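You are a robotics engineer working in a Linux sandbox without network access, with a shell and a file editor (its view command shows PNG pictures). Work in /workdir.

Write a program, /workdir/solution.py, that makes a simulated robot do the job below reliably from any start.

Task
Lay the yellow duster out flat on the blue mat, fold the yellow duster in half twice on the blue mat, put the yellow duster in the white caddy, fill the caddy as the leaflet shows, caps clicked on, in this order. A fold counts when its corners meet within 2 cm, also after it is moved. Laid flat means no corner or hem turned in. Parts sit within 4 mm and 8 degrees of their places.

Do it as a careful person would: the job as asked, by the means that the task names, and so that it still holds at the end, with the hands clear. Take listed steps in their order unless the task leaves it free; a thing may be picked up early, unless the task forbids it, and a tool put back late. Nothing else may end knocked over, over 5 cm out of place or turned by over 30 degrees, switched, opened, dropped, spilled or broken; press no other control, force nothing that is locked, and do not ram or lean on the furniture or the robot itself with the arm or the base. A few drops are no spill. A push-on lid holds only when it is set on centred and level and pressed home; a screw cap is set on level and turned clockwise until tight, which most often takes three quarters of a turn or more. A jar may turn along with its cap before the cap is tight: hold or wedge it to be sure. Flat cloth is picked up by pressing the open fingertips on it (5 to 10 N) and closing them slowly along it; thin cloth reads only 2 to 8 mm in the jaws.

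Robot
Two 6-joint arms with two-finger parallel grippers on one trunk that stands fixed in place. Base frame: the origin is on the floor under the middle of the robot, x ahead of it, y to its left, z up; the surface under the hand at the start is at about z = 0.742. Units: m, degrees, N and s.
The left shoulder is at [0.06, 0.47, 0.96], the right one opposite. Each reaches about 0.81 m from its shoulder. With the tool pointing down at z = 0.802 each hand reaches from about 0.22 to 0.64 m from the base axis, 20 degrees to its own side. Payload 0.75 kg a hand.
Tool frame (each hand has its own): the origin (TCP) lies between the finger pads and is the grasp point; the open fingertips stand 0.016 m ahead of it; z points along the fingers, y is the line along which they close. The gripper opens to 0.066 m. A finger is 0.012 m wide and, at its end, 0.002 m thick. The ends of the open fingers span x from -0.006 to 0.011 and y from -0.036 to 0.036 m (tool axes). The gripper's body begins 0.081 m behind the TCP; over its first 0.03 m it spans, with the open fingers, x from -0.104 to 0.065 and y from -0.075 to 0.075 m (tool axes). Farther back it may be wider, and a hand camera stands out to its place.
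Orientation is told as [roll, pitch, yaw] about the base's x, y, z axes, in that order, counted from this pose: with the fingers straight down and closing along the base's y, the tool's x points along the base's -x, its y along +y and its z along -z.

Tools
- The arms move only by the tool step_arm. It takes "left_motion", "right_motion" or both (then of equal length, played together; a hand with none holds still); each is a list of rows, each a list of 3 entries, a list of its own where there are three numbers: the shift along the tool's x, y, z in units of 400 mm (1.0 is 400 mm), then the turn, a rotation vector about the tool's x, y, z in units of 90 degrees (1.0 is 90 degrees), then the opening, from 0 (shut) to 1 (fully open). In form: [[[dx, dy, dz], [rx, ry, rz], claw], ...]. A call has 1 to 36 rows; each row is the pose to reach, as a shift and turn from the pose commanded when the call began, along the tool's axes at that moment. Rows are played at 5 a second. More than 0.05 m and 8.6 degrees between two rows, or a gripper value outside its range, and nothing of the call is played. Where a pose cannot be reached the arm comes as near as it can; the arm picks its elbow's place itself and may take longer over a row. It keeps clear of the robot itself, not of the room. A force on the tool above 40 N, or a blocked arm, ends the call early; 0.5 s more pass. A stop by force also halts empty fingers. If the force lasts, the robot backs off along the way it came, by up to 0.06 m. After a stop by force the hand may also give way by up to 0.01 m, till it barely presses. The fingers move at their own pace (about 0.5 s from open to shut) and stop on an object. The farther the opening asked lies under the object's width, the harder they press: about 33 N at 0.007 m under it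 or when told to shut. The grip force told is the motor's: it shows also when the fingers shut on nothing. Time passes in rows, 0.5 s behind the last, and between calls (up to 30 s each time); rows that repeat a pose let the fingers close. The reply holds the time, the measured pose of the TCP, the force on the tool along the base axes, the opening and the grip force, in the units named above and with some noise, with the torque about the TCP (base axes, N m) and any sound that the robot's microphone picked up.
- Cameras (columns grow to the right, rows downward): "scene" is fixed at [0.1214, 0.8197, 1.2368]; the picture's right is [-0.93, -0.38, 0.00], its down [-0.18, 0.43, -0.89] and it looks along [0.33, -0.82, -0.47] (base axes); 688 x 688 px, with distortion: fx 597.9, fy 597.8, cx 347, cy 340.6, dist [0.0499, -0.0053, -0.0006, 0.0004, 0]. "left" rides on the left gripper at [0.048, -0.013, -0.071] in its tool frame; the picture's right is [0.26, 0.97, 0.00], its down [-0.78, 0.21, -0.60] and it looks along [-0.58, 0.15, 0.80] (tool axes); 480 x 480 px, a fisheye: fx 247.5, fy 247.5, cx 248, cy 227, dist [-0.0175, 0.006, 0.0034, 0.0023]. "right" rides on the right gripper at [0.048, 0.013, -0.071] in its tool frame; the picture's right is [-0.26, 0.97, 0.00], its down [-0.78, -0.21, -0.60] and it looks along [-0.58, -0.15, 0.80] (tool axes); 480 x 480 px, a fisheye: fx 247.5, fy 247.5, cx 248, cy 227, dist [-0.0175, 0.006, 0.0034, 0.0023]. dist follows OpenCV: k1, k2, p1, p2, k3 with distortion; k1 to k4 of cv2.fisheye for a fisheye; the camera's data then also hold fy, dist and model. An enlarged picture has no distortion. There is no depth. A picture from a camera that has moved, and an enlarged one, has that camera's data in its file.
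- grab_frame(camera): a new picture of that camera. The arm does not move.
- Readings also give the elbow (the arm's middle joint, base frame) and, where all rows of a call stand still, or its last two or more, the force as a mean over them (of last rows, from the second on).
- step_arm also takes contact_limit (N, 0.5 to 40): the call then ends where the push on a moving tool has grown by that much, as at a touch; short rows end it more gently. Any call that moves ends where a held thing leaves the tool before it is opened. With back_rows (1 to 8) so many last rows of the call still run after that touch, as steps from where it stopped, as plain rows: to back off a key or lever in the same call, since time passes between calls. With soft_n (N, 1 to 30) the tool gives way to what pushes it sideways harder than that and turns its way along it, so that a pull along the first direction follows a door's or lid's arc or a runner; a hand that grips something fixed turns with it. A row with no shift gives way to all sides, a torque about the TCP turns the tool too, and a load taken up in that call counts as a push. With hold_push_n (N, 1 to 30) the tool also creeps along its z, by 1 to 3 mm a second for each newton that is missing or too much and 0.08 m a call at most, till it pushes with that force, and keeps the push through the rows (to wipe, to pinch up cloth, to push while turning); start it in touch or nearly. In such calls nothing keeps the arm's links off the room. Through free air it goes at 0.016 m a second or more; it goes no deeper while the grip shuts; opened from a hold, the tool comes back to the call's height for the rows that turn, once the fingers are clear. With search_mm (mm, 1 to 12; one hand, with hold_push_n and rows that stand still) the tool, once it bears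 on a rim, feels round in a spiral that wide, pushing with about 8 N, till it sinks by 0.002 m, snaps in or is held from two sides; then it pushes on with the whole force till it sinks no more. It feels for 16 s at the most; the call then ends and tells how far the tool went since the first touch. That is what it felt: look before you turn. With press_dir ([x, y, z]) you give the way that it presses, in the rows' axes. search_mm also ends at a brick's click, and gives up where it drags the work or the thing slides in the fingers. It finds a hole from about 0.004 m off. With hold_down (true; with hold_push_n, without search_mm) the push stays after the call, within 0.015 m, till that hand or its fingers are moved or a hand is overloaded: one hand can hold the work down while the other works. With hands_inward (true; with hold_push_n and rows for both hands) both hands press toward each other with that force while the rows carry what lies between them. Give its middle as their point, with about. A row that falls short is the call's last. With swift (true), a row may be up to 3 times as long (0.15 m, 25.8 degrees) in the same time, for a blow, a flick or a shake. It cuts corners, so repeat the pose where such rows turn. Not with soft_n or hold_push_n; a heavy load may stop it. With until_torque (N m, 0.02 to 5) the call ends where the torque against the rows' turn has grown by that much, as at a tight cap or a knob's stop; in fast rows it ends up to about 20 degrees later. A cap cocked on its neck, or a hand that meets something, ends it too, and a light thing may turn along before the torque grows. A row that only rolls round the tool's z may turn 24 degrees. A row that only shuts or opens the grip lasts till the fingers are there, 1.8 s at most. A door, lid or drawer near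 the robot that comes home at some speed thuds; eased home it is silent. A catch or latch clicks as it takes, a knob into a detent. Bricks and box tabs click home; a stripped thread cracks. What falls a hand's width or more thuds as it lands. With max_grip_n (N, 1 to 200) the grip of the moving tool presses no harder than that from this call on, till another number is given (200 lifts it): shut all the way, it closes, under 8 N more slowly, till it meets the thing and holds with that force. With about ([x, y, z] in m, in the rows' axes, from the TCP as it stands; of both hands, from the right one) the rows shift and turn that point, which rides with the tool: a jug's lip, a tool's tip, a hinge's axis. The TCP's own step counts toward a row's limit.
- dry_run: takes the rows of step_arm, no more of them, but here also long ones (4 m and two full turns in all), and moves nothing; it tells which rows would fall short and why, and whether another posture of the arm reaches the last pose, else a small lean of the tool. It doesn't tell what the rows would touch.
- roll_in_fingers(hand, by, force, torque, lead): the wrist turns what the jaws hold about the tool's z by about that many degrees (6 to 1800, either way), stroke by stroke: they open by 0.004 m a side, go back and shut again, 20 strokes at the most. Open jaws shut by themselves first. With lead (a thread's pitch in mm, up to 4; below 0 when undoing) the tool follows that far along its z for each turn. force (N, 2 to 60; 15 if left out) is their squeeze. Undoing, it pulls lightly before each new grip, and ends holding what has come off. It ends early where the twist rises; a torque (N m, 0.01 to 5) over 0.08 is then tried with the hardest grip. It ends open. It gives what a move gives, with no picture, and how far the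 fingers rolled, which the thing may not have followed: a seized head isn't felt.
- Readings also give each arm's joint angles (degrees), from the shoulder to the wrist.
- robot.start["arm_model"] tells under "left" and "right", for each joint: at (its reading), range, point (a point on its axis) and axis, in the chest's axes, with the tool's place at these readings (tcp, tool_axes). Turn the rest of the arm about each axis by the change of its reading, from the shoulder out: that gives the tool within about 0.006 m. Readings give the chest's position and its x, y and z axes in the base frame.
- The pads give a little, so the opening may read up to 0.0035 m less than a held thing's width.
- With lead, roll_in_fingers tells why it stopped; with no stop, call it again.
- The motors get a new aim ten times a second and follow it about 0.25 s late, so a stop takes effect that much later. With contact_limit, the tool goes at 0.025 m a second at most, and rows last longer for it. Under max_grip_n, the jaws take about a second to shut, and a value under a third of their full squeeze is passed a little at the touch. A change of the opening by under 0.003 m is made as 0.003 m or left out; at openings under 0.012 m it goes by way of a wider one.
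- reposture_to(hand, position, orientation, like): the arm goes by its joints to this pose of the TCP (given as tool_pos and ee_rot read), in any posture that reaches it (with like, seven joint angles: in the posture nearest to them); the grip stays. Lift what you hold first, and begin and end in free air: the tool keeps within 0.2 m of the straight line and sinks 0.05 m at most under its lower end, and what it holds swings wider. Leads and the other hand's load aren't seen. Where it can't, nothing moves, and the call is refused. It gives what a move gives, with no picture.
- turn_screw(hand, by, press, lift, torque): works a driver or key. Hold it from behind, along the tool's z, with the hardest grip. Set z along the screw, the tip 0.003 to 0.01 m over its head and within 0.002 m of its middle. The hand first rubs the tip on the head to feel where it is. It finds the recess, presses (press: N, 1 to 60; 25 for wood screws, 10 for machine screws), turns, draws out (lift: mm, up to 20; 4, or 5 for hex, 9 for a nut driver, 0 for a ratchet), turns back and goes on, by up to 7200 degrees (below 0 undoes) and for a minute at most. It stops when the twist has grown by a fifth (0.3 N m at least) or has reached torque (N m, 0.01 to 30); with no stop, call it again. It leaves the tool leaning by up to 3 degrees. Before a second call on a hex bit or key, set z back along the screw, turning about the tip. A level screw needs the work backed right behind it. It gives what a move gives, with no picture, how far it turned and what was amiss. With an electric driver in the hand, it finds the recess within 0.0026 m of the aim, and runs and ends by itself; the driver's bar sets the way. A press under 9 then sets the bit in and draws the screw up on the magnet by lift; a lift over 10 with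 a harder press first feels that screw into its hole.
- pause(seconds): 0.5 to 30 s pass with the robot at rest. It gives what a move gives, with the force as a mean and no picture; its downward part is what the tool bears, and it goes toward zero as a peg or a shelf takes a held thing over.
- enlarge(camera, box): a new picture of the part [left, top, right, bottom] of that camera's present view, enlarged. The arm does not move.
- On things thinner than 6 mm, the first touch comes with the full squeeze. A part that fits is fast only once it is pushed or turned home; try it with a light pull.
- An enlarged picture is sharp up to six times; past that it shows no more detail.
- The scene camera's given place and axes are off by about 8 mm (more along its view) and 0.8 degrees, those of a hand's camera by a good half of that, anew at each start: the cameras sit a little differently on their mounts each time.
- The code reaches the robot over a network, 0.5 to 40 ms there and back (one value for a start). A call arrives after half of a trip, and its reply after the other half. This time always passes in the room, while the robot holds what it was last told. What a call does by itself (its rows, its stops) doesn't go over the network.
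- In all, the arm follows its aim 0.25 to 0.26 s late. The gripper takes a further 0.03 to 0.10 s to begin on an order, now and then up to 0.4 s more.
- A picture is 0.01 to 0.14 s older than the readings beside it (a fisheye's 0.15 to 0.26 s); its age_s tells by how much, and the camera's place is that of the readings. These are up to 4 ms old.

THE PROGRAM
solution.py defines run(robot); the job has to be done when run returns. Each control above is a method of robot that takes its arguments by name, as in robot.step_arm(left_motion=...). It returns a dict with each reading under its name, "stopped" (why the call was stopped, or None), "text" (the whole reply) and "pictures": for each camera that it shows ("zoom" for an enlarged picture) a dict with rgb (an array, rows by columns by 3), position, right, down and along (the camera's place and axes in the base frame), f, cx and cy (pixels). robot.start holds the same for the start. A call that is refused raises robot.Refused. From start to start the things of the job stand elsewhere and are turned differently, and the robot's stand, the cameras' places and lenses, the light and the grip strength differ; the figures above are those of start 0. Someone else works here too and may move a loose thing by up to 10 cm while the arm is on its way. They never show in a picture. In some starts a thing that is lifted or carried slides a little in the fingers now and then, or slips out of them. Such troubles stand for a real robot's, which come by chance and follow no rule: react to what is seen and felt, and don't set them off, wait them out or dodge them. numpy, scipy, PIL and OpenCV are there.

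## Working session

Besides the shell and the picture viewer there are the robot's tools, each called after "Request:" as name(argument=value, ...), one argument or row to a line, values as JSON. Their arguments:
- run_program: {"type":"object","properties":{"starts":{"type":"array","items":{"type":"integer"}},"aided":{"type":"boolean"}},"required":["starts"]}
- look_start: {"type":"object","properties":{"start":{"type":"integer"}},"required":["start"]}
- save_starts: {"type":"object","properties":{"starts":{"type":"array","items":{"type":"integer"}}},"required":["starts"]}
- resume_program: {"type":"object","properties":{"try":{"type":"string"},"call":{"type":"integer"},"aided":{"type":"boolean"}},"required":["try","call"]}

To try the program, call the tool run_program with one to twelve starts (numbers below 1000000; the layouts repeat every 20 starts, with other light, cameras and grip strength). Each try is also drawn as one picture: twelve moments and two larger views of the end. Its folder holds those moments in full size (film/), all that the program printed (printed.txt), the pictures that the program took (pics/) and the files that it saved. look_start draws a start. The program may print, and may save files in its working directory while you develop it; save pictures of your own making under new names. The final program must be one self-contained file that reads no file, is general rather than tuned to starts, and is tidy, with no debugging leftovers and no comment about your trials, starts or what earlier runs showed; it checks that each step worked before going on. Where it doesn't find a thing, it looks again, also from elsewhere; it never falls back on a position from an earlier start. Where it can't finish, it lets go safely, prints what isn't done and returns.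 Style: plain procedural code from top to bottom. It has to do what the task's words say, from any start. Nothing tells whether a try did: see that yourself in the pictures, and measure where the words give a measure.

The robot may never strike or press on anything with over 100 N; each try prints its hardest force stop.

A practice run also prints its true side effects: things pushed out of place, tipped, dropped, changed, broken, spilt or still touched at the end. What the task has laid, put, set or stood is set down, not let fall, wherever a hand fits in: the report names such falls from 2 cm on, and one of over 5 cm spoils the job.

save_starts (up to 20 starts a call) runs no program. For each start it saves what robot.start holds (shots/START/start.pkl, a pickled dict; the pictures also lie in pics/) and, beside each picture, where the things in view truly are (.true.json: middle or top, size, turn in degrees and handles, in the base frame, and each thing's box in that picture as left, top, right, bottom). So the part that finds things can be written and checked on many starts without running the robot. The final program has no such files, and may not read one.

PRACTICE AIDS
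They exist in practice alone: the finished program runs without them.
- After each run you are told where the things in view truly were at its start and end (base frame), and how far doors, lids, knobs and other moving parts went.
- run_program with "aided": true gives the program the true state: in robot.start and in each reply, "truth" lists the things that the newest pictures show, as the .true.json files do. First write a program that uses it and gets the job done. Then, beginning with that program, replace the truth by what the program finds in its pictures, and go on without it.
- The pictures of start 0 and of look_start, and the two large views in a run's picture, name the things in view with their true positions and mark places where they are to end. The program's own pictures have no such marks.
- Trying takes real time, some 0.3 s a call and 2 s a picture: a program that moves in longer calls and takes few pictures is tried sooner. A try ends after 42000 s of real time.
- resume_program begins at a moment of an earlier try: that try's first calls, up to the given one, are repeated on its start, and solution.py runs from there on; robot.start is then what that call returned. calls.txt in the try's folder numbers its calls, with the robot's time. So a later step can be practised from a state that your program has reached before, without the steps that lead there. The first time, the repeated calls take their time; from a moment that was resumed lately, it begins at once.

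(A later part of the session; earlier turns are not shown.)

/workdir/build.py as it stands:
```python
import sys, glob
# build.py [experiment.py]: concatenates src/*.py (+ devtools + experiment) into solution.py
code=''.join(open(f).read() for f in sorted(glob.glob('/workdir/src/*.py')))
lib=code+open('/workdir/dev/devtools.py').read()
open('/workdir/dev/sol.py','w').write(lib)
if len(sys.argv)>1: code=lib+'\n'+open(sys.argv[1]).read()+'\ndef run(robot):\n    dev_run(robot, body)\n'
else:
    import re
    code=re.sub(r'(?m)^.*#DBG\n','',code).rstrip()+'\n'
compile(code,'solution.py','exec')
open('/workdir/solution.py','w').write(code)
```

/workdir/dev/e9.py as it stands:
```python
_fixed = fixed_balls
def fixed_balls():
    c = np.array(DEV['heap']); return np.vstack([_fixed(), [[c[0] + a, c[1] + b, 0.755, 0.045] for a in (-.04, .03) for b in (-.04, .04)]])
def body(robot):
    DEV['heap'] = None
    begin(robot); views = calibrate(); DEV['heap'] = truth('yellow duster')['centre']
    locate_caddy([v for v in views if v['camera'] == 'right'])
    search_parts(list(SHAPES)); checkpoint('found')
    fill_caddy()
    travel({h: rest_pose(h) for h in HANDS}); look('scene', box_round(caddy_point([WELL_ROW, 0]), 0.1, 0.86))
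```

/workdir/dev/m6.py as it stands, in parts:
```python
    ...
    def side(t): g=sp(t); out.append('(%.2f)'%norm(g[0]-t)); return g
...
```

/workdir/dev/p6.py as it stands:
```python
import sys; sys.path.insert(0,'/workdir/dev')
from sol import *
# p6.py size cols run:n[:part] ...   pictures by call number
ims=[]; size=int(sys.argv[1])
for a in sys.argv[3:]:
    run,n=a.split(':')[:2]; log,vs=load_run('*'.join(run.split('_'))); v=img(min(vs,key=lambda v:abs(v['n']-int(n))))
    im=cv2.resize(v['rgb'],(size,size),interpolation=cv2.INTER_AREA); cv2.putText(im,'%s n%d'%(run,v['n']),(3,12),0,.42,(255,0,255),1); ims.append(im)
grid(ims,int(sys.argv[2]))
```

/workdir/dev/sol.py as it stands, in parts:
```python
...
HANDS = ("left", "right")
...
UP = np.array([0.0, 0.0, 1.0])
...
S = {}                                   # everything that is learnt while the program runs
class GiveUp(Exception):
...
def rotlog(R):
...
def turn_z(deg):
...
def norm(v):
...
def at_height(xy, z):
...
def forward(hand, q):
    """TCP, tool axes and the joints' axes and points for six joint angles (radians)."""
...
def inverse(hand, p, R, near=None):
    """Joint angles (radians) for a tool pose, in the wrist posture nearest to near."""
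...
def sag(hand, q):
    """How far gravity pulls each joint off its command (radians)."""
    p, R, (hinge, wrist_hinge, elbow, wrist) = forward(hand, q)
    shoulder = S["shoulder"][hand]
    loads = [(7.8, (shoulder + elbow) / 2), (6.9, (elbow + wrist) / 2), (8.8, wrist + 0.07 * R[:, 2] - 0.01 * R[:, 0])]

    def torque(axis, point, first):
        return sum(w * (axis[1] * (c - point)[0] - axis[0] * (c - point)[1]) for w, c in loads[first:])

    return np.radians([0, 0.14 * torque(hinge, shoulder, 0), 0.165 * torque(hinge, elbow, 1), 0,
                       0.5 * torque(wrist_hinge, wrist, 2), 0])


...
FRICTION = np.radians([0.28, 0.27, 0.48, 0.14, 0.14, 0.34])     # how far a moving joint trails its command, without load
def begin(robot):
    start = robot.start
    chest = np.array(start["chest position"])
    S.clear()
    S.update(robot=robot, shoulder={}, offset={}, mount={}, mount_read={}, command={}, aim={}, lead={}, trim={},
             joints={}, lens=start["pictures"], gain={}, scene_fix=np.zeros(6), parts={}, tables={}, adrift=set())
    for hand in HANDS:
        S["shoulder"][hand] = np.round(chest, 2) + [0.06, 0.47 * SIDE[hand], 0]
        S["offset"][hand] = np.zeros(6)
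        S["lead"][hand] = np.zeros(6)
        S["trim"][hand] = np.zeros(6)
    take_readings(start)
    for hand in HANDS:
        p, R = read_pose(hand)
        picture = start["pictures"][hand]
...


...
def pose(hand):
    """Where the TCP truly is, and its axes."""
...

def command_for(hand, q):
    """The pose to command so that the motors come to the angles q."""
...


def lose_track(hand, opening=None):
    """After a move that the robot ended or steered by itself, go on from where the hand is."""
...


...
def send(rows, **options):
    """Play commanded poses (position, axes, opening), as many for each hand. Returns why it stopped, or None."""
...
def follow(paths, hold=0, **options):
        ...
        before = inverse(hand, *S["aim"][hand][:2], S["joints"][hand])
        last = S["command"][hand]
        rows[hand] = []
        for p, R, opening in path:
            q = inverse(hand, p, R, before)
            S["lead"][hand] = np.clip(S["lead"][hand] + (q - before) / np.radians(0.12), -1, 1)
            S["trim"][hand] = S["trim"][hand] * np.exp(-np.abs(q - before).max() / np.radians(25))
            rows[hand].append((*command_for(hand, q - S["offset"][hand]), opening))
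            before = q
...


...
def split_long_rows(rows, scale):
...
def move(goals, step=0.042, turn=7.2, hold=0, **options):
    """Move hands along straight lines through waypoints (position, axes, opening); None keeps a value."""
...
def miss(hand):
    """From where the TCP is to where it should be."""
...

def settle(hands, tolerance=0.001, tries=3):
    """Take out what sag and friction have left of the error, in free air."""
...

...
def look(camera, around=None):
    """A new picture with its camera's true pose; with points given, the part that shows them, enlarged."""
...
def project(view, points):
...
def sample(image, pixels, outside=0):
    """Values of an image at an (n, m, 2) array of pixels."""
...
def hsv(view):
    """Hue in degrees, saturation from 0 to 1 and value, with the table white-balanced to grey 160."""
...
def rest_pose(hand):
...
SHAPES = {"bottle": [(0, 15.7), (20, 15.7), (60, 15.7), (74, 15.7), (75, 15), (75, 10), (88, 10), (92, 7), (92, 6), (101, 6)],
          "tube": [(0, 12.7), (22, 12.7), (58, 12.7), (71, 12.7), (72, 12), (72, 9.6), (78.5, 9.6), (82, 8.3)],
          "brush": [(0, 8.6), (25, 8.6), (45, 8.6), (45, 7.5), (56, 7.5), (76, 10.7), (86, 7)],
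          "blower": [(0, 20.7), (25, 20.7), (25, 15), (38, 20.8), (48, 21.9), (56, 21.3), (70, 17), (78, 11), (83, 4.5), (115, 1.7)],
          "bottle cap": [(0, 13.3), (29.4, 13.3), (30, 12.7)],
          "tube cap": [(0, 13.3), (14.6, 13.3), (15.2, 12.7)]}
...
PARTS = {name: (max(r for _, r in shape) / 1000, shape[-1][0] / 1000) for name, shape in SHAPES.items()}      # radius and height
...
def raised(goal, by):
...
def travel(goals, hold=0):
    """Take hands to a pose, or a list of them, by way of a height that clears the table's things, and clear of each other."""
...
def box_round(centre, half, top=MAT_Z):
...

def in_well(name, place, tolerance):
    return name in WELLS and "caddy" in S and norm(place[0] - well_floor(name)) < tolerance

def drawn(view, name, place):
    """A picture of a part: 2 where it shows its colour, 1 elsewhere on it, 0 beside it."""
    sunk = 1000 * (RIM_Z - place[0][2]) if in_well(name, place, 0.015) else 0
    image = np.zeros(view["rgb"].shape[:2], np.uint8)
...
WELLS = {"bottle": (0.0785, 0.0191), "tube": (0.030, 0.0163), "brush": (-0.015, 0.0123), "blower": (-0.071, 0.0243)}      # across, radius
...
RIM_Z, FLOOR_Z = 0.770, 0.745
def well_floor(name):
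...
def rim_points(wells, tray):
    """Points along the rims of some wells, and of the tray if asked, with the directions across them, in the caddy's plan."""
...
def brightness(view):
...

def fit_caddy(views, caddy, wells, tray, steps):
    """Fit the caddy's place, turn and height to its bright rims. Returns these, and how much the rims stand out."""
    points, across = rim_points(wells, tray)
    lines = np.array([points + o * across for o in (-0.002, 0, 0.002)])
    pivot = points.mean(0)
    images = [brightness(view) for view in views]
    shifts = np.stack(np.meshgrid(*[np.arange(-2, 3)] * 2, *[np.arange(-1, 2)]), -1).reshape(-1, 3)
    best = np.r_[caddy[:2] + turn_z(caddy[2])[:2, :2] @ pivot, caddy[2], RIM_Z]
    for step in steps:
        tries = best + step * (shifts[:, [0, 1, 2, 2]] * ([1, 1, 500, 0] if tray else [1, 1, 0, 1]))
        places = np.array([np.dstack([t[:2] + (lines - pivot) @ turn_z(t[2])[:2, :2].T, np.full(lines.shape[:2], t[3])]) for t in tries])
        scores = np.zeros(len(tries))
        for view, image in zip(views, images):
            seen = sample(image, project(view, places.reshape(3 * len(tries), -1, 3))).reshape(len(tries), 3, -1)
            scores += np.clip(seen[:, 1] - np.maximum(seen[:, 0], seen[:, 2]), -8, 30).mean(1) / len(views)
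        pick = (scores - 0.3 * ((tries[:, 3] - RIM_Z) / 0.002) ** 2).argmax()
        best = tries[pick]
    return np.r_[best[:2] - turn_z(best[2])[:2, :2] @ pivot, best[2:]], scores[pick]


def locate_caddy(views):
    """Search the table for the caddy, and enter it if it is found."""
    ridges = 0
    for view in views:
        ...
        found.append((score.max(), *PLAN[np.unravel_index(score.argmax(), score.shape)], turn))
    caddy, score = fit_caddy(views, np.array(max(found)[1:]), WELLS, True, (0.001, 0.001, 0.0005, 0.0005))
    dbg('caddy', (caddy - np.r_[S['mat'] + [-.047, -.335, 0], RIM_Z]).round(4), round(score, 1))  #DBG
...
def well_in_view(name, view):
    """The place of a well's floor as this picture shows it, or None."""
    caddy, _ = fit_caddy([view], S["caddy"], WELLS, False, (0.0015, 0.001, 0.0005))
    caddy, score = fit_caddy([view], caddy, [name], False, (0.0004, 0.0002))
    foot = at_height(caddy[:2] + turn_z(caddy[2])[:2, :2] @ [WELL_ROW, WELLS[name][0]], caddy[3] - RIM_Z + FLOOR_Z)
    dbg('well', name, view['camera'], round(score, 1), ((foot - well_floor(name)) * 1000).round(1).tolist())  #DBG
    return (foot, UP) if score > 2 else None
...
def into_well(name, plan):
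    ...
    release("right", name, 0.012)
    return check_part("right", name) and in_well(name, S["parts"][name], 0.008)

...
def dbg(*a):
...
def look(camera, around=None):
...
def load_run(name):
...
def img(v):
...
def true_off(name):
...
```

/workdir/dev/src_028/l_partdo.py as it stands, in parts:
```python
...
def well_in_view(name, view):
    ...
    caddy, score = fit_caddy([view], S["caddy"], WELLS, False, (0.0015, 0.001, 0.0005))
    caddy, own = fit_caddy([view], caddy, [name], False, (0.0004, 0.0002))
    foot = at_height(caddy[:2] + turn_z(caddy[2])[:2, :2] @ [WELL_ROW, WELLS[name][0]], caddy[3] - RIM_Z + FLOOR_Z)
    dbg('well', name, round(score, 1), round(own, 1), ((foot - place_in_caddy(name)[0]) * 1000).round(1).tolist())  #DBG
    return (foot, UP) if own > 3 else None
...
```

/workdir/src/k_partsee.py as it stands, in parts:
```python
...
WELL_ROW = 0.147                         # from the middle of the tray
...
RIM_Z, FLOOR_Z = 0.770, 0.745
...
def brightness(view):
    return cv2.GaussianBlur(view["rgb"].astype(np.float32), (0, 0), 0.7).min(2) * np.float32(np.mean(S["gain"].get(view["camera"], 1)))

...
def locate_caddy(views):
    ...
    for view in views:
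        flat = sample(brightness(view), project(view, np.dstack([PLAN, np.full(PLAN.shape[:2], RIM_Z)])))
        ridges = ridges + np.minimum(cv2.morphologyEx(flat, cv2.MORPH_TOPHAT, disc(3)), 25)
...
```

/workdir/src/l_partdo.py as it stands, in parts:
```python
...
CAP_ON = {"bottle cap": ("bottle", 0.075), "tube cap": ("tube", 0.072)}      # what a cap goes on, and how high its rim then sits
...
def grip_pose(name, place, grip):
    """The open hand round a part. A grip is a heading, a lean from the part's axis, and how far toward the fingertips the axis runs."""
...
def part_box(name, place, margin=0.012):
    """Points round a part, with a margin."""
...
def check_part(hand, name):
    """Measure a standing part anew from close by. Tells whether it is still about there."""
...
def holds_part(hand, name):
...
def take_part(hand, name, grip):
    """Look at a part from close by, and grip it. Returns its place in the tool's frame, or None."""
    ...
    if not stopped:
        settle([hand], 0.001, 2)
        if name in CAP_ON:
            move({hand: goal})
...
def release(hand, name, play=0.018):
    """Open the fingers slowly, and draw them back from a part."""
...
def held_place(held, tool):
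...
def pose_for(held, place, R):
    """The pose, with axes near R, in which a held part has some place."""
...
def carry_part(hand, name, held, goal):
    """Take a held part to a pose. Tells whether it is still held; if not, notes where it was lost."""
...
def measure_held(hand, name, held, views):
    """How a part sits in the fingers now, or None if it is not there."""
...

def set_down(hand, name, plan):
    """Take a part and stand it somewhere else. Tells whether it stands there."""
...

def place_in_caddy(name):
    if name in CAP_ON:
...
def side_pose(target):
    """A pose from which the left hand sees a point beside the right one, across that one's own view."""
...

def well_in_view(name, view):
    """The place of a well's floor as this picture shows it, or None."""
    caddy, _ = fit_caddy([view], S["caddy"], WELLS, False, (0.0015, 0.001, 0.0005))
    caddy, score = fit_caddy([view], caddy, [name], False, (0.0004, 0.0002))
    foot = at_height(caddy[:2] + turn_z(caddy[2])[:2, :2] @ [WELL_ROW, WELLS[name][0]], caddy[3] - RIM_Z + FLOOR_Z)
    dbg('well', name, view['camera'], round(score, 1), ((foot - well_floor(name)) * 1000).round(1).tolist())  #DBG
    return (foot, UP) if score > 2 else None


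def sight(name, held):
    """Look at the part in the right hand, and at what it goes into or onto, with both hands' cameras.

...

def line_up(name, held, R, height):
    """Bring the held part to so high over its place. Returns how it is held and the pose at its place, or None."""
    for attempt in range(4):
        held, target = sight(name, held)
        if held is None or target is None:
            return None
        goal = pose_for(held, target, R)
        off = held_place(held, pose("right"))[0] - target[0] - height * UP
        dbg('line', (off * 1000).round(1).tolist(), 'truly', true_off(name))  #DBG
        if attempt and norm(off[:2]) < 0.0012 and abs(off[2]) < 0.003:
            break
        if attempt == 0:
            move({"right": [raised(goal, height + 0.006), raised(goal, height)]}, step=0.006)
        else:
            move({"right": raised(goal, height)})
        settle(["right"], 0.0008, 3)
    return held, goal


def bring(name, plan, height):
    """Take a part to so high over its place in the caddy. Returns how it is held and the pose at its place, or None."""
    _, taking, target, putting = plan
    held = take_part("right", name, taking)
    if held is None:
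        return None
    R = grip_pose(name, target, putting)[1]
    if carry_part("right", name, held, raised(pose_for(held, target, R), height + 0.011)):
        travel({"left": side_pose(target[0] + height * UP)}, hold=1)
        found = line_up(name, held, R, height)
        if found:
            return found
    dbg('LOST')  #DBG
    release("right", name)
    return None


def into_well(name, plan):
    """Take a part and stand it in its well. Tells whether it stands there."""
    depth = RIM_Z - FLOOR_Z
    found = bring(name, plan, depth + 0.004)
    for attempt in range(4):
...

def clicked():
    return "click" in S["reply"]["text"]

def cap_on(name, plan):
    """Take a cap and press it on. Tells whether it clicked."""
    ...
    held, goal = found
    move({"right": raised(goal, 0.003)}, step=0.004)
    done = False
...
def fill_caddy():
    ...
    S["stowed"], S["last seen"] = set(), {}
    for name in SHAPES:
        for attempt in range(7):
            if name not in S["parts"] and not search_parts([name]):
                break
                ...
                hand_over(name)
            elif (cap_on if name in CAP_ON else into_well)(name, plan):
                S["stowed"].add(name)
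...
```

```bash
cd /workdir && cat > dev/d.sh <<'E'
#!/bin/bash
# d.sh run_start first last : dbg lines by call number
awk -v a=$2 -v b=$3 '{n=substr($1,2)+0; if ($1 ~ /^\[/ && n>=a && n<=b) print}' /workdir/runs/${1%_*}_start${1#*_}/dbg.txt | grep -v "${4:-located}" | sed 's/np.float64//g; s/array//g; s/  */ /g; s/; the commanded pose is now the measured one//' | cut -c1-${5:-150}
E
chmod +x dev/d.sh; for s in 2406 2314; do dev/d.sh 031_$s 48 85 | head -14; echo; done; dev/d.sh 031_2201 45 130 | head -50
```

```text
[48 60s] gripped bottle [47.894 25. 0.002] 0.0305 12.2 [0. 0.8 0.2]
[48 60s] carry [[0.49, 0.005, 0.014], [0.622, -0.222, 0.014], [0.622, -0.222, 0.045], [0.622, -0.292, 0.045]]
[52 69s] well bottle right 1.3 [0.3, -1.4, -0.6]
[52 69s] well bottle left -1.1 [0.1, 0.0, 0.6]
[52 69s] refit bottle 1 0.99 err [2.9, 1.2, -4.4] tilt 1.1/1
[52 69s] held bottle [0.3, 1.3, 2.9] [0.5, -0.8, -0.2] 0.0305
[52 69s] LOST

[49 61s] CHECKPOINT found 49
[49 61s] plan right bottle None
[49 61s] plan left bottle ((0.0), ([-14.491, 25. , 0.002]), ([0.366, 0.05 , 0.742]))
[51 64s] refit bottle 1 0.98 err [1.7, -1.4, 0.5] tilt 0.0/0
[53 68s] gripped bottle [-14.491 25. 0.002] 0.0303 15.4 [-3.4 1.2 -0.3]
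[53 68s] carry [[0.554, 0.338, 0.045], [0.555, 0.209, 0.045], [0.555, 0.209, 0.045], [0.366, 0.05, 0.045]]
[55 73s] refit bottle 1 0.81 err [-0.5, 0.4, -1.9] tilt 2.2/0
[55 73s] held bottle [-2.9, -0.1, 1.1] [2.4, 0.3, -1.1] 0.0303
[58 76s] stood [-2.5 2.2 -2.3]
[61 80s] refit bottle 1 0.94 err [0.4, -0.1, 0.6] tilt 0.0/0
[61 80s] plan right bottle ((0.0), ([59.352, 25. , 0.002]), ([13.21 , 25. , 0.002]))
[63 83s] refit bottle 1 0.97 err [-0.7, -0.1, 0.6] tilt 0.0/0
[65 87s] gripped bottle [59.352 25. 0.002] 0.0303 15.3 [ 0. -1.5 0.3]
[65 87s] carry [[0.366, 0.048, 0.014], [0.565, -0.282, 0.014], [0.565, -0.282, 0.045], [0.565, -0.352, 0.045]]

[45 54s] gripped bottle [61.508 45. 0.002] 0.0302 15.2 [ 1.1 -1.7 0.2]
[45 54s] carry [[0.395, 0.149, 0.014], [0.575, -0.049, 0.014], [0.575, -0.049, 0.045], [0.667, -0.141, 0.045]]
[49 62s] well bottle right 8.7 [0.2, -2.3, 0.6]
[49 62s] well bottle left 9.0 [-2.9, -0.7, -0.2]
[49 62s] refit bottle 2 0.99 err [0.3, 1.2, 0.9] tilt 0.1/1
[49 62s] held bottle [1.1, -0.1, 1.1] [-0.0, 0.5, 0.0] 0.0302
[49 62s] line [-0.0, 0.4, 7.4] truly ([0.0, 0.5, 35.5], 1)
[55 66s] well bottle right 10.8 [1.7, -0.3, 0.6]
[55 66s] well bottle left 9.5 [-3.3, -0.9, -0.2]
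[55 66s] refit bottle 2 0.99 err [1.3, 2.7, 0.4] tilt 0.2/1
[55 66s] held bottle [-0.8, 0.1, 1.3] [-0.3, -0.1, 0.3] 0.0302
[55 66s] line [1.8, -1.0, 2.9] truly ([2.0, -0.5, 31.5], 1)
[61 69s] well bottle right 9.1 [1.0, -3.4, 0.4]
[61 69s] well bottle left 7.4 [-4.1, 0.1, 0.2]
[61 69s] refit bottle 2 0.99 err [0.4, 2.0, 1.2] tilt 0.8/1
[61 69s] held bottle [0.5, -0.0, -0.8] [0.4, 0.0, -0.4] 0.0302
[61 69s] line [1.3, 1.5, 1.7] truly ([1.0, -0.5, 29.5], 1)
[65 71s] well bottle right 9.9 [0.7, -1.2, 0.4]
[65 71s] well bottle left 9.2 [-4.7, 0.7, 0.6]
[65 71s] refit bottle 2 0.99 err [0.4, 2.3, 1.1] tilt 0.7/1
[65 71s] held bottle [-0.1, 0.1, 0.1] [-0.2, -0.1, 0.2] 0.0302
[65 71s] line [0.2, -1.6, -0.6] truly ([1.0, -1.5, 27.5], 1)
[70 76s] entered [1.4 2.4 3.3] [-3.1, -1.4, 1.9] ([0.0, -1.5, 13.5], 0)
[72 76s] well bottle right 7.8 [-1.1, -2.8, 0.6]
[72 76s] well bottle left 9.1 [-2.7, -1.8, -0.6]
[72 76s] refit bottle 2 0.99 err [-0.9, 1.0, 0.1] tilt 0.2/0
[72 76s] held bottle [0.6, -0.3, -0.4] [0.4, 0.3, -0.4] 0.0302
[73 78s] bottomed [-1. 0.7 -2.5] ([0.0, -0.5, 0.5], 0)
[76 81s] refit bottle 1 0.95 err [-1.0, 1.3, 0.5] tilt 0.0/0
[76 81s] CHECKPOINT bottle 76
[76 81s] plan right tube None
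[76 81s] plan left tube ((0.15), ([25.85 , 25. , 0.002]), ([0.397, 0.152, 0.742]))
[78 85s] refit tube 1 0.99 err [-1.4, -0.8, 0.2] tilt 0.0/0
[82 90s] gripped tube [25.85 25. 0.002] 0.025 12.6 [ 1.8 -0.4 2.8]
[82 90s] carry [[0.65, 0.431, 0.014], [0.524, 0.291, 0.014], [0.524, 0.291, 0.014], [0.397, 0.152, 0.014]]
[84 94s] refit tube 1 0.97 err [2.2, -2.8, 1.4] tilt 4.5/1
[84 94s] held tube [-0.4, -0.7, 0.2] [-3.8, 0.4, 1.9] 0.025
[87 98s] stood [-1.8 2. -3.9]
[90 100s] refit tube 1 0.99 err [0.5, -1.9, 0.3] tilt 0.0/0
[90 100s] plan right tube ((1.11), ([61.319, 50. , 0.002]), ([69.772, 50. , 0.002]))
[92 104s] refit tube 1 0.99 err [-1.5, -2.1, -0.1] tilt 0.0/0
[94 108s] gripped tube [61.319 50. 0.002] 0.0247 13.0 [ 0.1 -1.9 -0.4]
[94 108s] carry [[0.396, 0.148, 0.045], [0.597, -0.19, 0.045], [0.597, -0.19, 0.045], [0.667, -0.19, 0.045]]
[98 117s] well tube right 12.2 [0.8, -2.9, 0.4]
[98 117s] well tube left 8.7 [-2.8, -2.1, -0.2]
[98 117s] refit tube 2 0.99 err [1.5, 1.7, 1.3] tilt 0.5/1
[98 117s] held tube [0.5, -0.0, 4.1] [0.2, 0.3, -0.2] 0.0247
[98 117s] line [0.9, 3.1, 6.3] truly ([0.0, 2.0, 34.0], 1)
[104 121s] well tube right 10.2 [1.3, -2.7, 0.2]
[104 121s] well tube left 9.3 [-3.7, -1.1, 0.0]
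```

```bash
cd /workdir && dev/d.sh 031_2201 104 140 "located\|well\|refit" | head -14; echo; dev/d.sh 031_2314 66 80 | head; echo; dev/d.sh 031_2100 45 200 "located\|refit\|plan" | head -36; python3 dev/p6.py 400 3 031_2406:51 031_2406:52 031_2201:49 031_2314:68 031_2314:69 031_2201:98
```

```text
[104 121s] held tube [-0.8, -0.2, 0.1] [0.1, 0.1, -0.1] 0.0247
[104 121s] line [0.2, 0.6, 2.0] truly ([0.0, -1.0, 29.0], 0)
[105 123s] entered [-2.2 -1.2 -8.5] [-5.7, -1.5, 2.9] ([1.0, 0.0, 24.0], 1)
[107 123s] held tube [0.8, 0.2, -0.1] [-0.1, -0.1, 0.2] 0.0247
[110 125s] held tube [0.4, -0.1, 0.5] [-0.0, 0.0, 0.0] 0.0247
[110 125s] line [0.9, 0.1, 14.8] truly ([1.0, -1.0, 43.0], 1)
[116 128s] held tube [0.6, 0.8, -2.6] [-0.8, -0.4, 1.0] 0.0247
[117 128s] SOUND heard thud

[69 96s] well bottle right 8.2 [-1.2, -0.5, -0.6]
[69 96s] well bottle left 5.5 [-3.2, 0.2, -0.6]
[69 96s] refit bottle 2 0.92 err [0.8, 1.4, -0.4] tilt 1.9/1
[69 96s] held bottle [-0.2, 1.1, 0.8] [-1.4, 0.1, 0.7] 0.0303
[69 96s] line [0.6, 2.2, 10.9] truly ([2.0, 1.5, 39.5], 1)
[75 100s] well bottle right 3.6 [2.3, -0.9, -0.6]
[75 100s] well bottle left -1.2 [-0.3, -0.4, 0.4]
[75 100s] refit bottle 1 0.9 err [3.3, 1.6, -4.2] tilt 1.8/1
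[75 100s] held bottle [-1.6, -0.7, 5.2] [1.6, 0.3, -0.8] 0.0303
[75 100s] line [1.7, 0.5, -2.7] truly ([1.0, -1.5, 29.5], 1)

[49 59s] gripped bottle [59.548 25. 0.002] 0.03 13.2 [-0.9 1. -0.4]
[49 59s] carry [[0.363, 0.051, 0.014], [0.565, -0.179, 0.014], [0.565, -0.179, 0.045], [0.565, -0.249, 0.045]]
[53 67s] well bottle right 10.2 [0.3, 1.7, -0.4]
[53 67s] well bottle left 5.6 [0.3, -1.3, -0.6]
[53 67s] held bottle [0.2, 1.0, 1.8] [-0.6, -0.0, 0.3] 0.03
[53 67s] line [0.4, -2.6, 8.8] truly ([1.0, -3.5, 37.5], 1)
[59 71s] well bottle right 5.7 [-1.2, 1.7, 0.2]
[59 71s] well bottle left 8.5 [-1.5, 0.9, -0.2]
[59 71s] held bottle [0.3, 0.7, -1.4] [-0.0, -0.8, 0.0] 0.03
[59 71s] line [-0.4, 0.7, 0.7] truly ([-1.0, -0.5, 29.5], 0)
[60 73s] entered [ 0.2 -0.7 -0.6] [1.2, 0.2, 1.9] ([-1.0, 0.5, 17.5], 1)
[62 73s] well bottle right 4.9 [-0.2, 1.1, -0.4]
[62 73s] well bottle left 5.5 [-1.7, 0.3, -0.6]
[62 73s] held bottle [-3.6, 0.5, -5.9] [-0.3, -0.7, 0.1] 0.03
[65 75s] well bottle right 6.7 [-0.7, 1.2, -0.6]
[65 75s] well bottle left 3.5 [-0.2, -1.3, -0.6]
[65 75s] held bottle [3.7, -0.7, 6.9] [0.2, 1.0, -0.1] 0.03
[65 75s] line [-1.6, 1.2, 10.8] truly ([-1.0, 0.5, 39.5], 1)
[68 76s] well bottle right 6.3 [-1.2, 1.3, -0.6]
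[68 76s] well bottle left 9.1 [-2.0, 0.6, -0.2]
[68 76s] held bottle [-0.3, 0.6, -0.5] [0.2, -0.5, -0.1] 0.03
[68 76s] line [-0.2, 0.0, 0.2] truly ([0.0, -1.5, 27.5], 1)
[69 78s] entered [ 0.9 -0.2 -0.5] [0.5, 0.1, 0.9] ([-1.0, -0.5, 16.5], 1)
[71 78s] well bottle right 4.8 [-1.2, 1.3, -0.2]
[71 78s] well bottle left 3.2 [-1.0, -0.9, -0.6]
[71 78s] held bottle [-2.9, 0.3, -6.6] [-0.0, 0.0, 0.0] 0.03
[74 80s] well bottle right 11.0 [-2.7, 0.7, -0.2]
[74 80s] well bottle left 9.8 [-4.2, -0.5, -0.2]
[74 80s] held bottle [2.3, -1.7, 7.3] [0.1, 1.1, -0.1] 0.03
[74 80s] line [1.8, 0.3, 10.1] truly ([0.0, 1.5, 38.5], 1)
[79 83s] well bottle right 4.3 [-1.7, 0.8, -0.2]
[79 83s] well bottle left 7.9 [-3.7, -0.1, -0.2]
[79 83s] held bottle [0.1, 1.0, -0.2] [-0.1, -0.6, 0.0] 0.03
[79 83s] line [-1.7, 1.4, -0.1] truly ([-1.0, 0.5, 28.5], 0)
[85 86s] well bottle right 8.2 [-5.2, -0.3, -0.2]
[85 86s] well bottle left 8.9 [-3.5, -0.7, -0.4]
```

View /workdir/v/a.png

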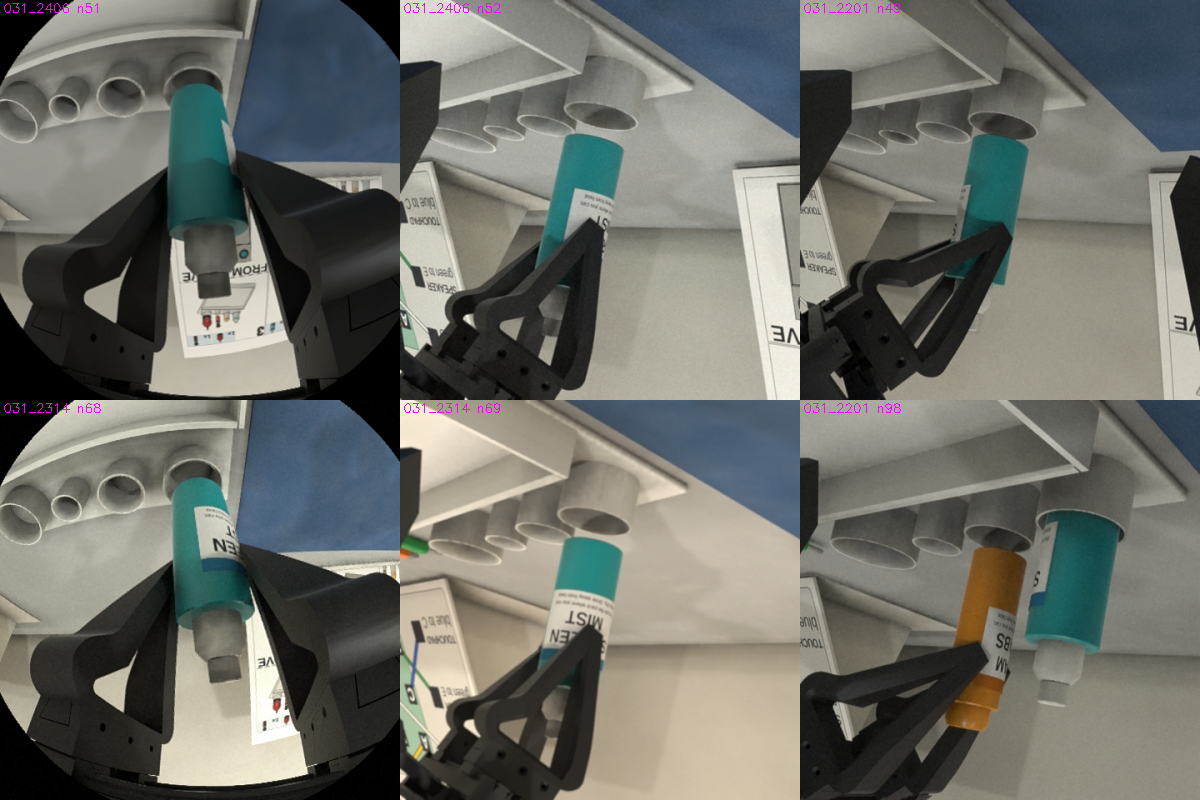

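```bash
cd /workdir && python3 - <<'E'
def sub(f,a,b,n=1):
    s=open(f).read(); assert s.count(a)>=1,(f,a); open(f,'w').write(s.replace(a,b) if n==0 else s.replace(a,b,n))
def cut(f,a,b,new):
    s=open(f).read(); i=s.index(a); j=s.index(b,i) if b else len(s); open(f,'w').write(s[:i]+new+s[j:])
f='src/c_motion.py'
sub(f,' lead={}, trim={},',' lead={},')
sub(f,'        S["trim"][hand] = np.zeros(6)\n','')
sub(f,'    S["trim"][hand] = np.zeros(6)\n','')
cut(f,'def command_for(','def lose_track(','''def friction(hand, q):
    return FRICTION + [0, 0.5, 0, 0, 0, 0] * np.abs(sag(hand, q))


def command_for(hand, q):
    """The pose to command so that the motors come to the angles q."""
    return forward(hand, q - sag(hand, q) + friction(hand, q) * S["lead"][hand])[:2]


''')
sub('src/b_kin.py','0.14 * torque(hinge, shoulder, 0)','0.15 * torque(hinge, shoulder, 0)')
cut(f,'            S["lead"][hand] = np.clip(S["lead"][hand] + (q','            rows[hand].append','''            lead = S["lead"][hand]
            extra = (lead - np.clip(lead, -1, 1)) * np.exp(-np.abs(q - before).max() / np.radians(12))
            S["lead"][hand] = np.clip(lead + (q - before) / np.radians(0.12), np.minimum(extra, 0) - 1, np.maximum(extra, 0) + 1)
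''')
sub(f,'        last = S["command"][hand]\n        rows[hand] = []','        rows[hand] = []')
cut(f,'def settle(',None,'''def settle(hands, tolerance=0.001, tries=3, slack=0.0):
    """Take out what sag and friction have left of the error, in free air. The height may stay off by slack."""
    for _ in range(tries):
        rows = {}
        for hand in hands:
            p, R, opening = S["aim"][hand]
            p = p - np.clip(miss(hand)[2], -slack, slack) * UP
            if norm(p - pose(hand)[0]) < tolerance and norm(rotlog(R.T @ pose(hand)[1])) < np.radians(1):
                continue
            now = S["joints"][hand]
            q = inverse(hand, p, R, now) - S["offset"][hand]
            lead = (inverse(hand, *S["command"][hand], now) + sag(hand, now) - now) / friction(hand, now)
            way = np.sign(q - now) * (np.abs(q - now) > np.radians(0.07))
            S["lead"][hand] = np.where(way == 0, 0.8 * lead, way * np.clip(way * lead, 0.85, 3))
            rows[hand] = [(*command_for(hand, q), opening)]
        if not rows:
            return
        send(split_long_rows(rows, 1))

''')
f='src/k_partsee.py'
cut(f,'def in_well(','def drawn(','''def in_well(name, place):
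    """Tells whether a part's foot is down in its well."""
    return name in WELLS and "caddy" in S and norm((place[0] - well_floor(name))[:2]) < 0.012 and place[0][2] < RIM_Z - 0.002


''')
sub(f,'in_well(name, place, 0.015)','in_well(name, place)',0)
cut(f,'def fit_caddy(','def locate_caddy(','''def fit_caddy(views, caddy, wells, tray, steps):
    """Fit the caddy's place, and its turn or else its height, to its bright rims. Returns these, and how much the rims stand out.

    Each step is a spacing, and how many times it is tried to each side."""
    points, across = rim_points(wells, tray)
    lines = np.array([points + o * across for o in (-0.002, 0, 0.002)])
    pivot = points.mean(0)
    images = [brightness(view) for view in views]
    best = np.r_[caddy[:2] + turn_z(caddy[2])[:2, :2] @ pivot, caddy[2], RIM_Z]
    for step, count in steps:
        shifts = np.stack(np.meshgrid(*[np.arange(-count, count + 1)] * 2, *[np.arange(-1, 2)]), -1).reshape(-1, 3)
        tries = best + step * (shifts[:, [0, 1, 2, 2]] * ([1, 1, 500, 0] if tray else [1, 1, 0, 1]))
        places = np.array([np.dstack([t[:2] + (lines - pivot) @ turn_z(t[2])[:2, :2].T, np.full(lines.shape[:2], t[3])]) for t in tries])
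        scores = np.zeros(len(tries))
        for view, image in zip(views, images):
            seen = sample(image, project(view, places.reshape(3 * len(tries), -1, 3))).reshape(len(tries), 3, -1)
            scores += np.clip(seen[:, 1] - np.maximum(seen[:, 0], seen[:, 2]), -8, 30).mean(1) / len(views)
        pick = (scores - 0.3 * ((tries[:, 3] - RIM_Z) / 0.002) ** 2).argmax()
        best = tries[pick]
    return np.r_[best[:2] - turn_z(best[2])[:2, :2] @ pivot, best[2:]], scores[pick]


''')
sub(f,'WELLS, True, (0.001, 0.001, 0.0005, 0.0005))','WELLS, True, [(0.001, 3), (0.001, 2), (0.0005, 2), (0.0005, 2)])')
f='src/l_partdo.py'
sub(f,'WELLS, False, (0.0015, 0.001, 0.0005))','WELLS, False, [(0.001, 10), (0.0005, 2)])')
sub(f,'[name], False, (0.0004, 0.0002))','[name], False, [(0.0004, 2), (0.0002, 2)])')
sub(f,'caddy, _ = fit_caddy','caddy, score = fit_caddy'); sub(f,'caddy, score = fit_caddy([view], caddy, [name]','caddy, own = fit_caddy([view], caddy, [name]')
sub(f,"round(score, 1), ((foot","round(score, 1), round(own, 1), ((foot")
sub(f,'in_well(name, S["parts"][name], 0.008)','in_well(name, S["parts"][name])')
E
python3 build.py dev/e9.py; cat > dev/p7.py <<'E'
import sys; sys.path.insert(0,'/workdir/dev')
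from sol import *
import sol,re
res=[]
sol.dbg=lambda *a: res.append(a[3:])
for run in sys.argv[1:]:
    log,vs=load_run('031_start'+run); V_={v['n']:v for v in vs}
    L=[(int(l.split()[0][1:]),l.split()[3]) for l in open('/workdir/runs/031_start%s/dbg.txt'%run) if ' well ' in l and 'right' in l][:7]
    for n,name in L:
        res.clear(); t=time.time()
        for k in (n-1,n): well_in_view(name,img(V_[k]))
        print(run,n,name,*[str(r).replace('np.float64','') for r in res])
E
python3 dev/p7.py 2406 2314 2201 2100
```

```text
2406 52 bottle ((14.3), (7.3), [-0.2, -0.1, -0.6]) ((5.5), (5.3), [-4.2, 5.6, -0.6])
2314 69 bottle ((12.3), (8.2), [-1.2, -0.5, -0.6]) ((4.9), (5.5), [-3.2, 0.2, -0.6])
2314 75 bottle ((13.3), (4.0), [1.8, -0.8, -0.2]) ((4.4), (2.6), [-4.2, 1.9, -0.6])
2314 81 bottle ((8.4), (-0.4), [-0.3, -2.3, 0.6]) ((4.7), (2.8), [-3.7, 0.8, -0.6])
2201 49 bottle ((11.7), (8.7), [0.2, -2.3, 0.6]) ((10.1), (9.0), [-2.9, -0.7, -0.2])
2201 55 bottle ((10.6), (8.1), [1.6, -1.3, 0.6]) ((10.3), (9.5), [-3.3, -1.0, -0.2])
2201 61 bottle ((10.5), (9.0), [1.1, -3.4, 0.2]) ((9.8), (6.2), [-2.5, -1.8, -0.6])
2201 65 bottle ((13.2), (9.9), [0.6, -1.2, 0.6]) ((10.3), (7.4), [-2.3, -1.8, -0.6])
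2201 72 bottle ((10.4), (7.8), [-1.1, -2.8, 0.6]) ((10.6), (9.6), [-3.3, -1.2, -0.2])
2201 98 tube ((11.7), (12.2), [0.9, -2.7, 0.2]) ((10.5), (8.8), [-2.8, -2.0, -0.2])
2201 104 tube ((11.1), (10.2), [1.3, -2.7, 0.2]) ((11.2), (9.4), [-2.7, -2.1, -0.6])
2100 53 bottle ((15.1), (10.7), [0.0, 1.8, -0.2]) ((7.3), (5.6), [0.3, -1.3, -0.6])
2100 59 bottle ((13.5), (4.2), [-0.2, 0.6, -0.6]) ((6.6), (1.5), [0.5, -2.0, -0.6])
2100 62 bottle ((13.6), (4.9), [-0.2, 1.1, -0.4]) ((6.0), (-0.4), [2.5, -2.0, 0.6])
2100 65 bottle ((14.2), (6.7), [-0.7, 1.2, -0.6]) ((5.7), (3.5), [-0.2, -1.3, -0.6])
2100 68 bottle ((14.5), (6.3), [-1.2, 1.3, -0.6]) ((6.6), (1.1), [-0.2, -2.1, -0.4])
2100 71 bottle ((12.5), (4.8), [-1.2, 1.3, -0.2]) ((6.6), (-0.6), [1.8, -3.7, 0.4])
2100 74 bottle ((13.1), (5.6), [-2.2, -0.1, -0.6]) ((5.7), (2.0), [-2.0, -3.2, -0.6])
```

```bash
cd /workdir && cat > dev/ed.py <<'E'
def sub(f,a,b,n=1):
    f='/workdir/src/'+f if '/' not in f else f
    s=open(f).read(); assert s.count(a)>=1,(f,a); open(f,'w').write(s.replace(a,b) if n==0 else s.replace(a,b,n))
def cut(f,a,b,new):
    f='/workdir/src/'+f if '/' not in f else f
    s=open(f).read(); i=s.index(a); j=s.index(b,i) if b else len(s); open(f,'w').write(s[:i]+new+s[j:])
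E
PYTHONPATH=dev python3 - <<'E'
from ed import *
f='k_partsee.py'
sub(f,'''    return cv2.GaussianBlur(view["rgb"].astype(np.float32), (0, 0), 0.7).min(2) * np.float32(np.mean(S["gain"].get(view["camera"], 1)))''',
'''    """How bright the white things are; not a number on all else."""
    grey = cv2.GaussianBlur(view["rgb"].astype(np.float32), (0, 0), 0.7).min(2) * np.float32(np.mean(S["gain"].get(view["camera"], 1)))
    return np.where(hsv(view)[1] < 0.35, grey, np.float32("nan"))''')
sub(f,'scores += np.clip(seen[:, 1] - np.maximum(seen[:, 0], seen[:, 2]), -8, 30).mean(1) / len(views)','scores += np.nan_to_num(np.clip(seen[:, 1] - np.maximum(seen[:, 0], seen[:, 2]), -8, 30)).mean(1) / len(views)')
sub(f,'flat = sample(brightness(view),','flat = sample(np.nan_to_num(brightness(view)),')
f='l_partdo.py'
cut(f,'def well_in_view(','def sight(','''def well_in_view(name, view):
    """The place of a well's floor as this picture shows it, or None."""
    caddy, score = fit_caddy([view], S["caddy"], WELLS, False, [(0.001, 10), (0.0005, 2)])
    near = [other for other in WELLS if abs(WELLS[other][0] - WELLS[name][0]) < 0.06]
    caddy, _ = fit_caddy([view], caddy, near + [name], False, [(0.0003, 2)])
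    foot = at_height(caddy[:2] + turn_z(caddy[2])[:2, :2] @ [WELL_ROW, WELLS[name][0]], caddy[3] - RIM_Z + FLOOR_Z)
    dbg('well', name, view['camera'], round(score, 1), round(_, 1), ((foot - well_floor(name)) * 1000).round(1).tolist())  #DBG
    return (foot, UP) if score > 2.5 else None


''')
cut(f,'def set_down(','def place_in_caddy(','''def lower(hand, goal, step=0.004):
    """Go down to a pose, and once more by what friction has held the hand back."""
    stopped = move({hand: goal}, step=step)
    if not stopped and miss(hand)[2] < -0.003:
        settle([hand], tries=1)


def stand(hand, name, held, target, R):
    """Carry a held part to a free place, stand it there and let go. Tells whether it stands there."""
    if carry_part(hand, name, held, raised(pose_for(held, target, R), 0.012)):
        held = measure_held(hand, name, held, [look(hand, part_box(name, held_place(held, pose(hand))))]) or held
        goal = pose_for(held, target, R)
        move({hand: raised(goal, 0.012)}, step=0.01)
        lower(hand, raised(goal, -0.002))
        dbg('stood', (miss(hand) * 1000).round(1))  #DBG
        S["parts"][name] = target
    release(hand, name)
    return name in S["parts"] and check_part(hand, name)


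def set_down(hand, name, plan):
    """Take a part and stand it somewhere else. Tells whether it stands there."""
    _, taking, target, putting = plan
    held = take_part(hand, name, taking)
    return held is not None and stand(hand, name, held, target, grip_pose(name, target, putting)[1])


''')
cut(f,'def line_up(','def clicked(','''def line_up(name, held, R, height):
    """Bring the held part to so high over its place. Returns how it is held, and the pose at its place or None."""
    for attempt in range(4):
        now, target = sight(name, held)
        if now is None or target is None:
            return now or held, None
        held, goal = now, pose_for(now, target, R)
        off = held_place(held, pose("right"))[0] - target[0] - height * UP
        dbg('line', (off * 1000).round(1).tolist(), 'truly', true_off(name))  #DBG
        if attempt == 3 or (norm(off[:2]) < 0.0012 and abs(off[2]) < 0.003):
            break
        if abs(off[2]) > 0.003:
            move({"right": [raised(goal, height + max(0, off[2])), raised(goal, height)]}, step=0.005)
        S["aim"]["right"] = raised(goal, height)
        settle(["right"], 0.0008, 3, 0.002)
    return held, goal


def bring(name, plan, height, finish):
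    """Take a part to so high over its place in the caddy, and finish there. If that fails, stand it back on the mat."""
    _, taking, target, putting = plan
    home = S["parts"][name]
    held = take_part("right", name, taking)
    if held is None:
        return False
    R = grip_pose(name, target, putting)[1]
    for attempt in range(3):
        if not carry_part("right", name, held, raised(pose_for(held, place_in_caddy(name), R), height + 0.011)):
            break
        travel({"left": side_pose(target[0] + height * UP)}, hold=1)
        held, goal = line_up(name, held, R, height)
        if goal is None:
            find_caddy()
        elif finish(name, held, goal):
            return True
        elif name in S["parts"]:
            return False
    dbg('BACK')  #DBG
    travel({"left": rest_pose("left")})
    if holds_part("right", name):
        stand("right", name, held, home, grip_pose(name, home, taking)[1])
    else:
        release("right", name)
    return False


def find_caddy():
    """Look for the caddy from where the hands are. What stands in it goes along."""
    before = S["caddy"]
    locate_caddy([look(hand) for hand in HANDS] + [look("scene", box_round(before, 0.3))])
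    turn = turn_z(S["caddy"][2] - before[2])
    for name in S["stowed"]:
        foot, axis = S["parts"][name]
        S["parts"][name] = at_height(S["caddy"], 0) + turn @ (foot - at_height(before, 0)), axis


def into_well(name, held, goal):
    """Lower a part that is lined up into its well, and let go once it is seen to be in. Tells whether it stands there."""
    depth = RIM_Z - FLOOR_Z
    lower("right", raised(goal, depth - 0.009))
    dbg('entered', (miss('right') * 1000).round(1), S['reply']['right_force'], true_off(name))  #DBG
    held, target = sight(name, held)
    if not held or not target or held_place(held, pose("right"))[0][2] > target[0][2] + depth - 0.003:
        move({"right": raised(goal, depth + 0.015)}, step=0.01)
        return False
    lower("right", raised(pose_for(held, target, goal[1]), -0.001), 0.006)
    dbg('bottomed', (miss('right') * 1000).round(1), true_off(name))  #DBG
    S["parts"][name] = target
    release("right", name, 0.012)
    return check_part("right", name) and in_well(name, S["parts"][name])


''')
cut(f,'def cap_on(','    move({"right": raised(goal, 0.003)}, step=0.004)','''def cap_on(name, held, goal):
    """Press on a cap that is lined up. Tells whether it clicked."""
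''')
sub(f,'elif (cap_on if name in CAP_ON else into_well)(name, plan):','elif bring(name, plan, entry + 0.004, cap_on if name in CAP_ON else into_well):')
sub(f,'''    for name in SHAPES:
        for attempt''','''    for name in SHAPES:
        entry = PARTS[CAP_ON[name][0]][1] - CAP_ON[name][1] if name in CAP_ON else RIM_Z - FLOOR_Z
        for attempt''')
sub(f,'''        settle([hand], 0.001, 2)
''','''        settle([hand], 0.001, 2, 0 if name in CAP_ON else 0.002)
''')
sub(f,'for attempt in range(7):','for attempt in range(4):')
E
python3 build.py dev/e9.py; python3 dev/p7.py 2314 2100 | cut -c1-100;  python3 dev/m6.py 0
```

```text
2314 69 bottle ((13.0), (9.7), [-0.1, -1.0, -0.3]) ((5.5), (1.7), [-2.6, -0.4, -0.3])
2314 75 bottle ((13.5), (8.5), [3.0, -1.6, 0.3]) ((5.3), (0.8), [-3.6, 1.5, -0.3])
2314 81 bottle ((8.8), (7.7), [-0.1, -1.5, -0.3]) ((5.4), (0.5), [-3.1, 0.6, -0.3])
2100 53 bottle ((15.5), (9.7), [0.4, 0.7, 0.3]) ((7.6), (0.4), [0.9, -1.9, -0.3])
2100 59 bottle ((14.0), (9.0), [0.7, 0.0, 0.0]) ((7.3), (-0.1), [0.9, -1.7, -0.3])
2100 62 bottle ((14.6), (9.3), [0.4, 0.2, 0.3]) ((7.0), (0.6), [0.9, -2.0, -0.3])
2100 65 bottle ((14.7), (9.8), [-0.1, 0.3, 0.0]) ((6.0), (0.0), [0.4, -1.9, -0.3])
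2100 68 bottle ((14.7), (9.6), [-0.6, -0.1, -0.3]) ((7.1), (-0.3), [0.4, -1.9, -0.3])
2100 71 bottle ((13.2), (9.7), [0.0, 0.2, 0.3]) ((7.8), (0.1), [0.4, -1.9, -0.3])
2100 74 bottle ((13.5), (9.3), [-1.6, -0.8, 0.0]) ((5.9), (-1.0), [-1.6, -3.4, -0.3])
0 cpu 5 sim 216 gap 0.071 45 14 (0.18) 14 45 (0.23) 14 45 (0.27) 14 45 (0.31) 14 14 (0.18) 14 45 (0.23)
```

```bash
cd /workdir && PYTHONPATH=dev python3 - <<'E'
from ed import *
sub('k_partsee.py','@ pivot, caddy[2], RIM_Z]','@ pivot, caddy[2:], RIM_Z][:4]')
E
python3 build.py dev/e9.py; python3 dev/p7.py 2314 2100 | cut -c1-100 | head -5
```

```text
2314 69 bottle ((13.0), (9.7), [-0.1, -1.0, -0.3]) ((5.5), (5.6), [-2.6, -0.7, -1.0])
2314 75 bottle ((13.5), (8.7), [2.4, -1.3, 1.2]) ((5.3), (4.7), [-3.6, 0.9, -1.0])
2314 81 bottle ((8.8), (8.0), [-0.1, -1.8, -0.8]) ((5.4), (6.2), [-3.1, -0.3, -1.5])
2100 53 bottle ((15.5), (9.8), [0.4, 1.0, 1.5]) ((7.6), (7.4), [0.9, -2.2, -1.0])
2100 59 bottle ((14.0), (8.9), [0.4, 0.0, 0.5]) ((7.3), (5.0), [0.9, -2.0, -1.0])
```

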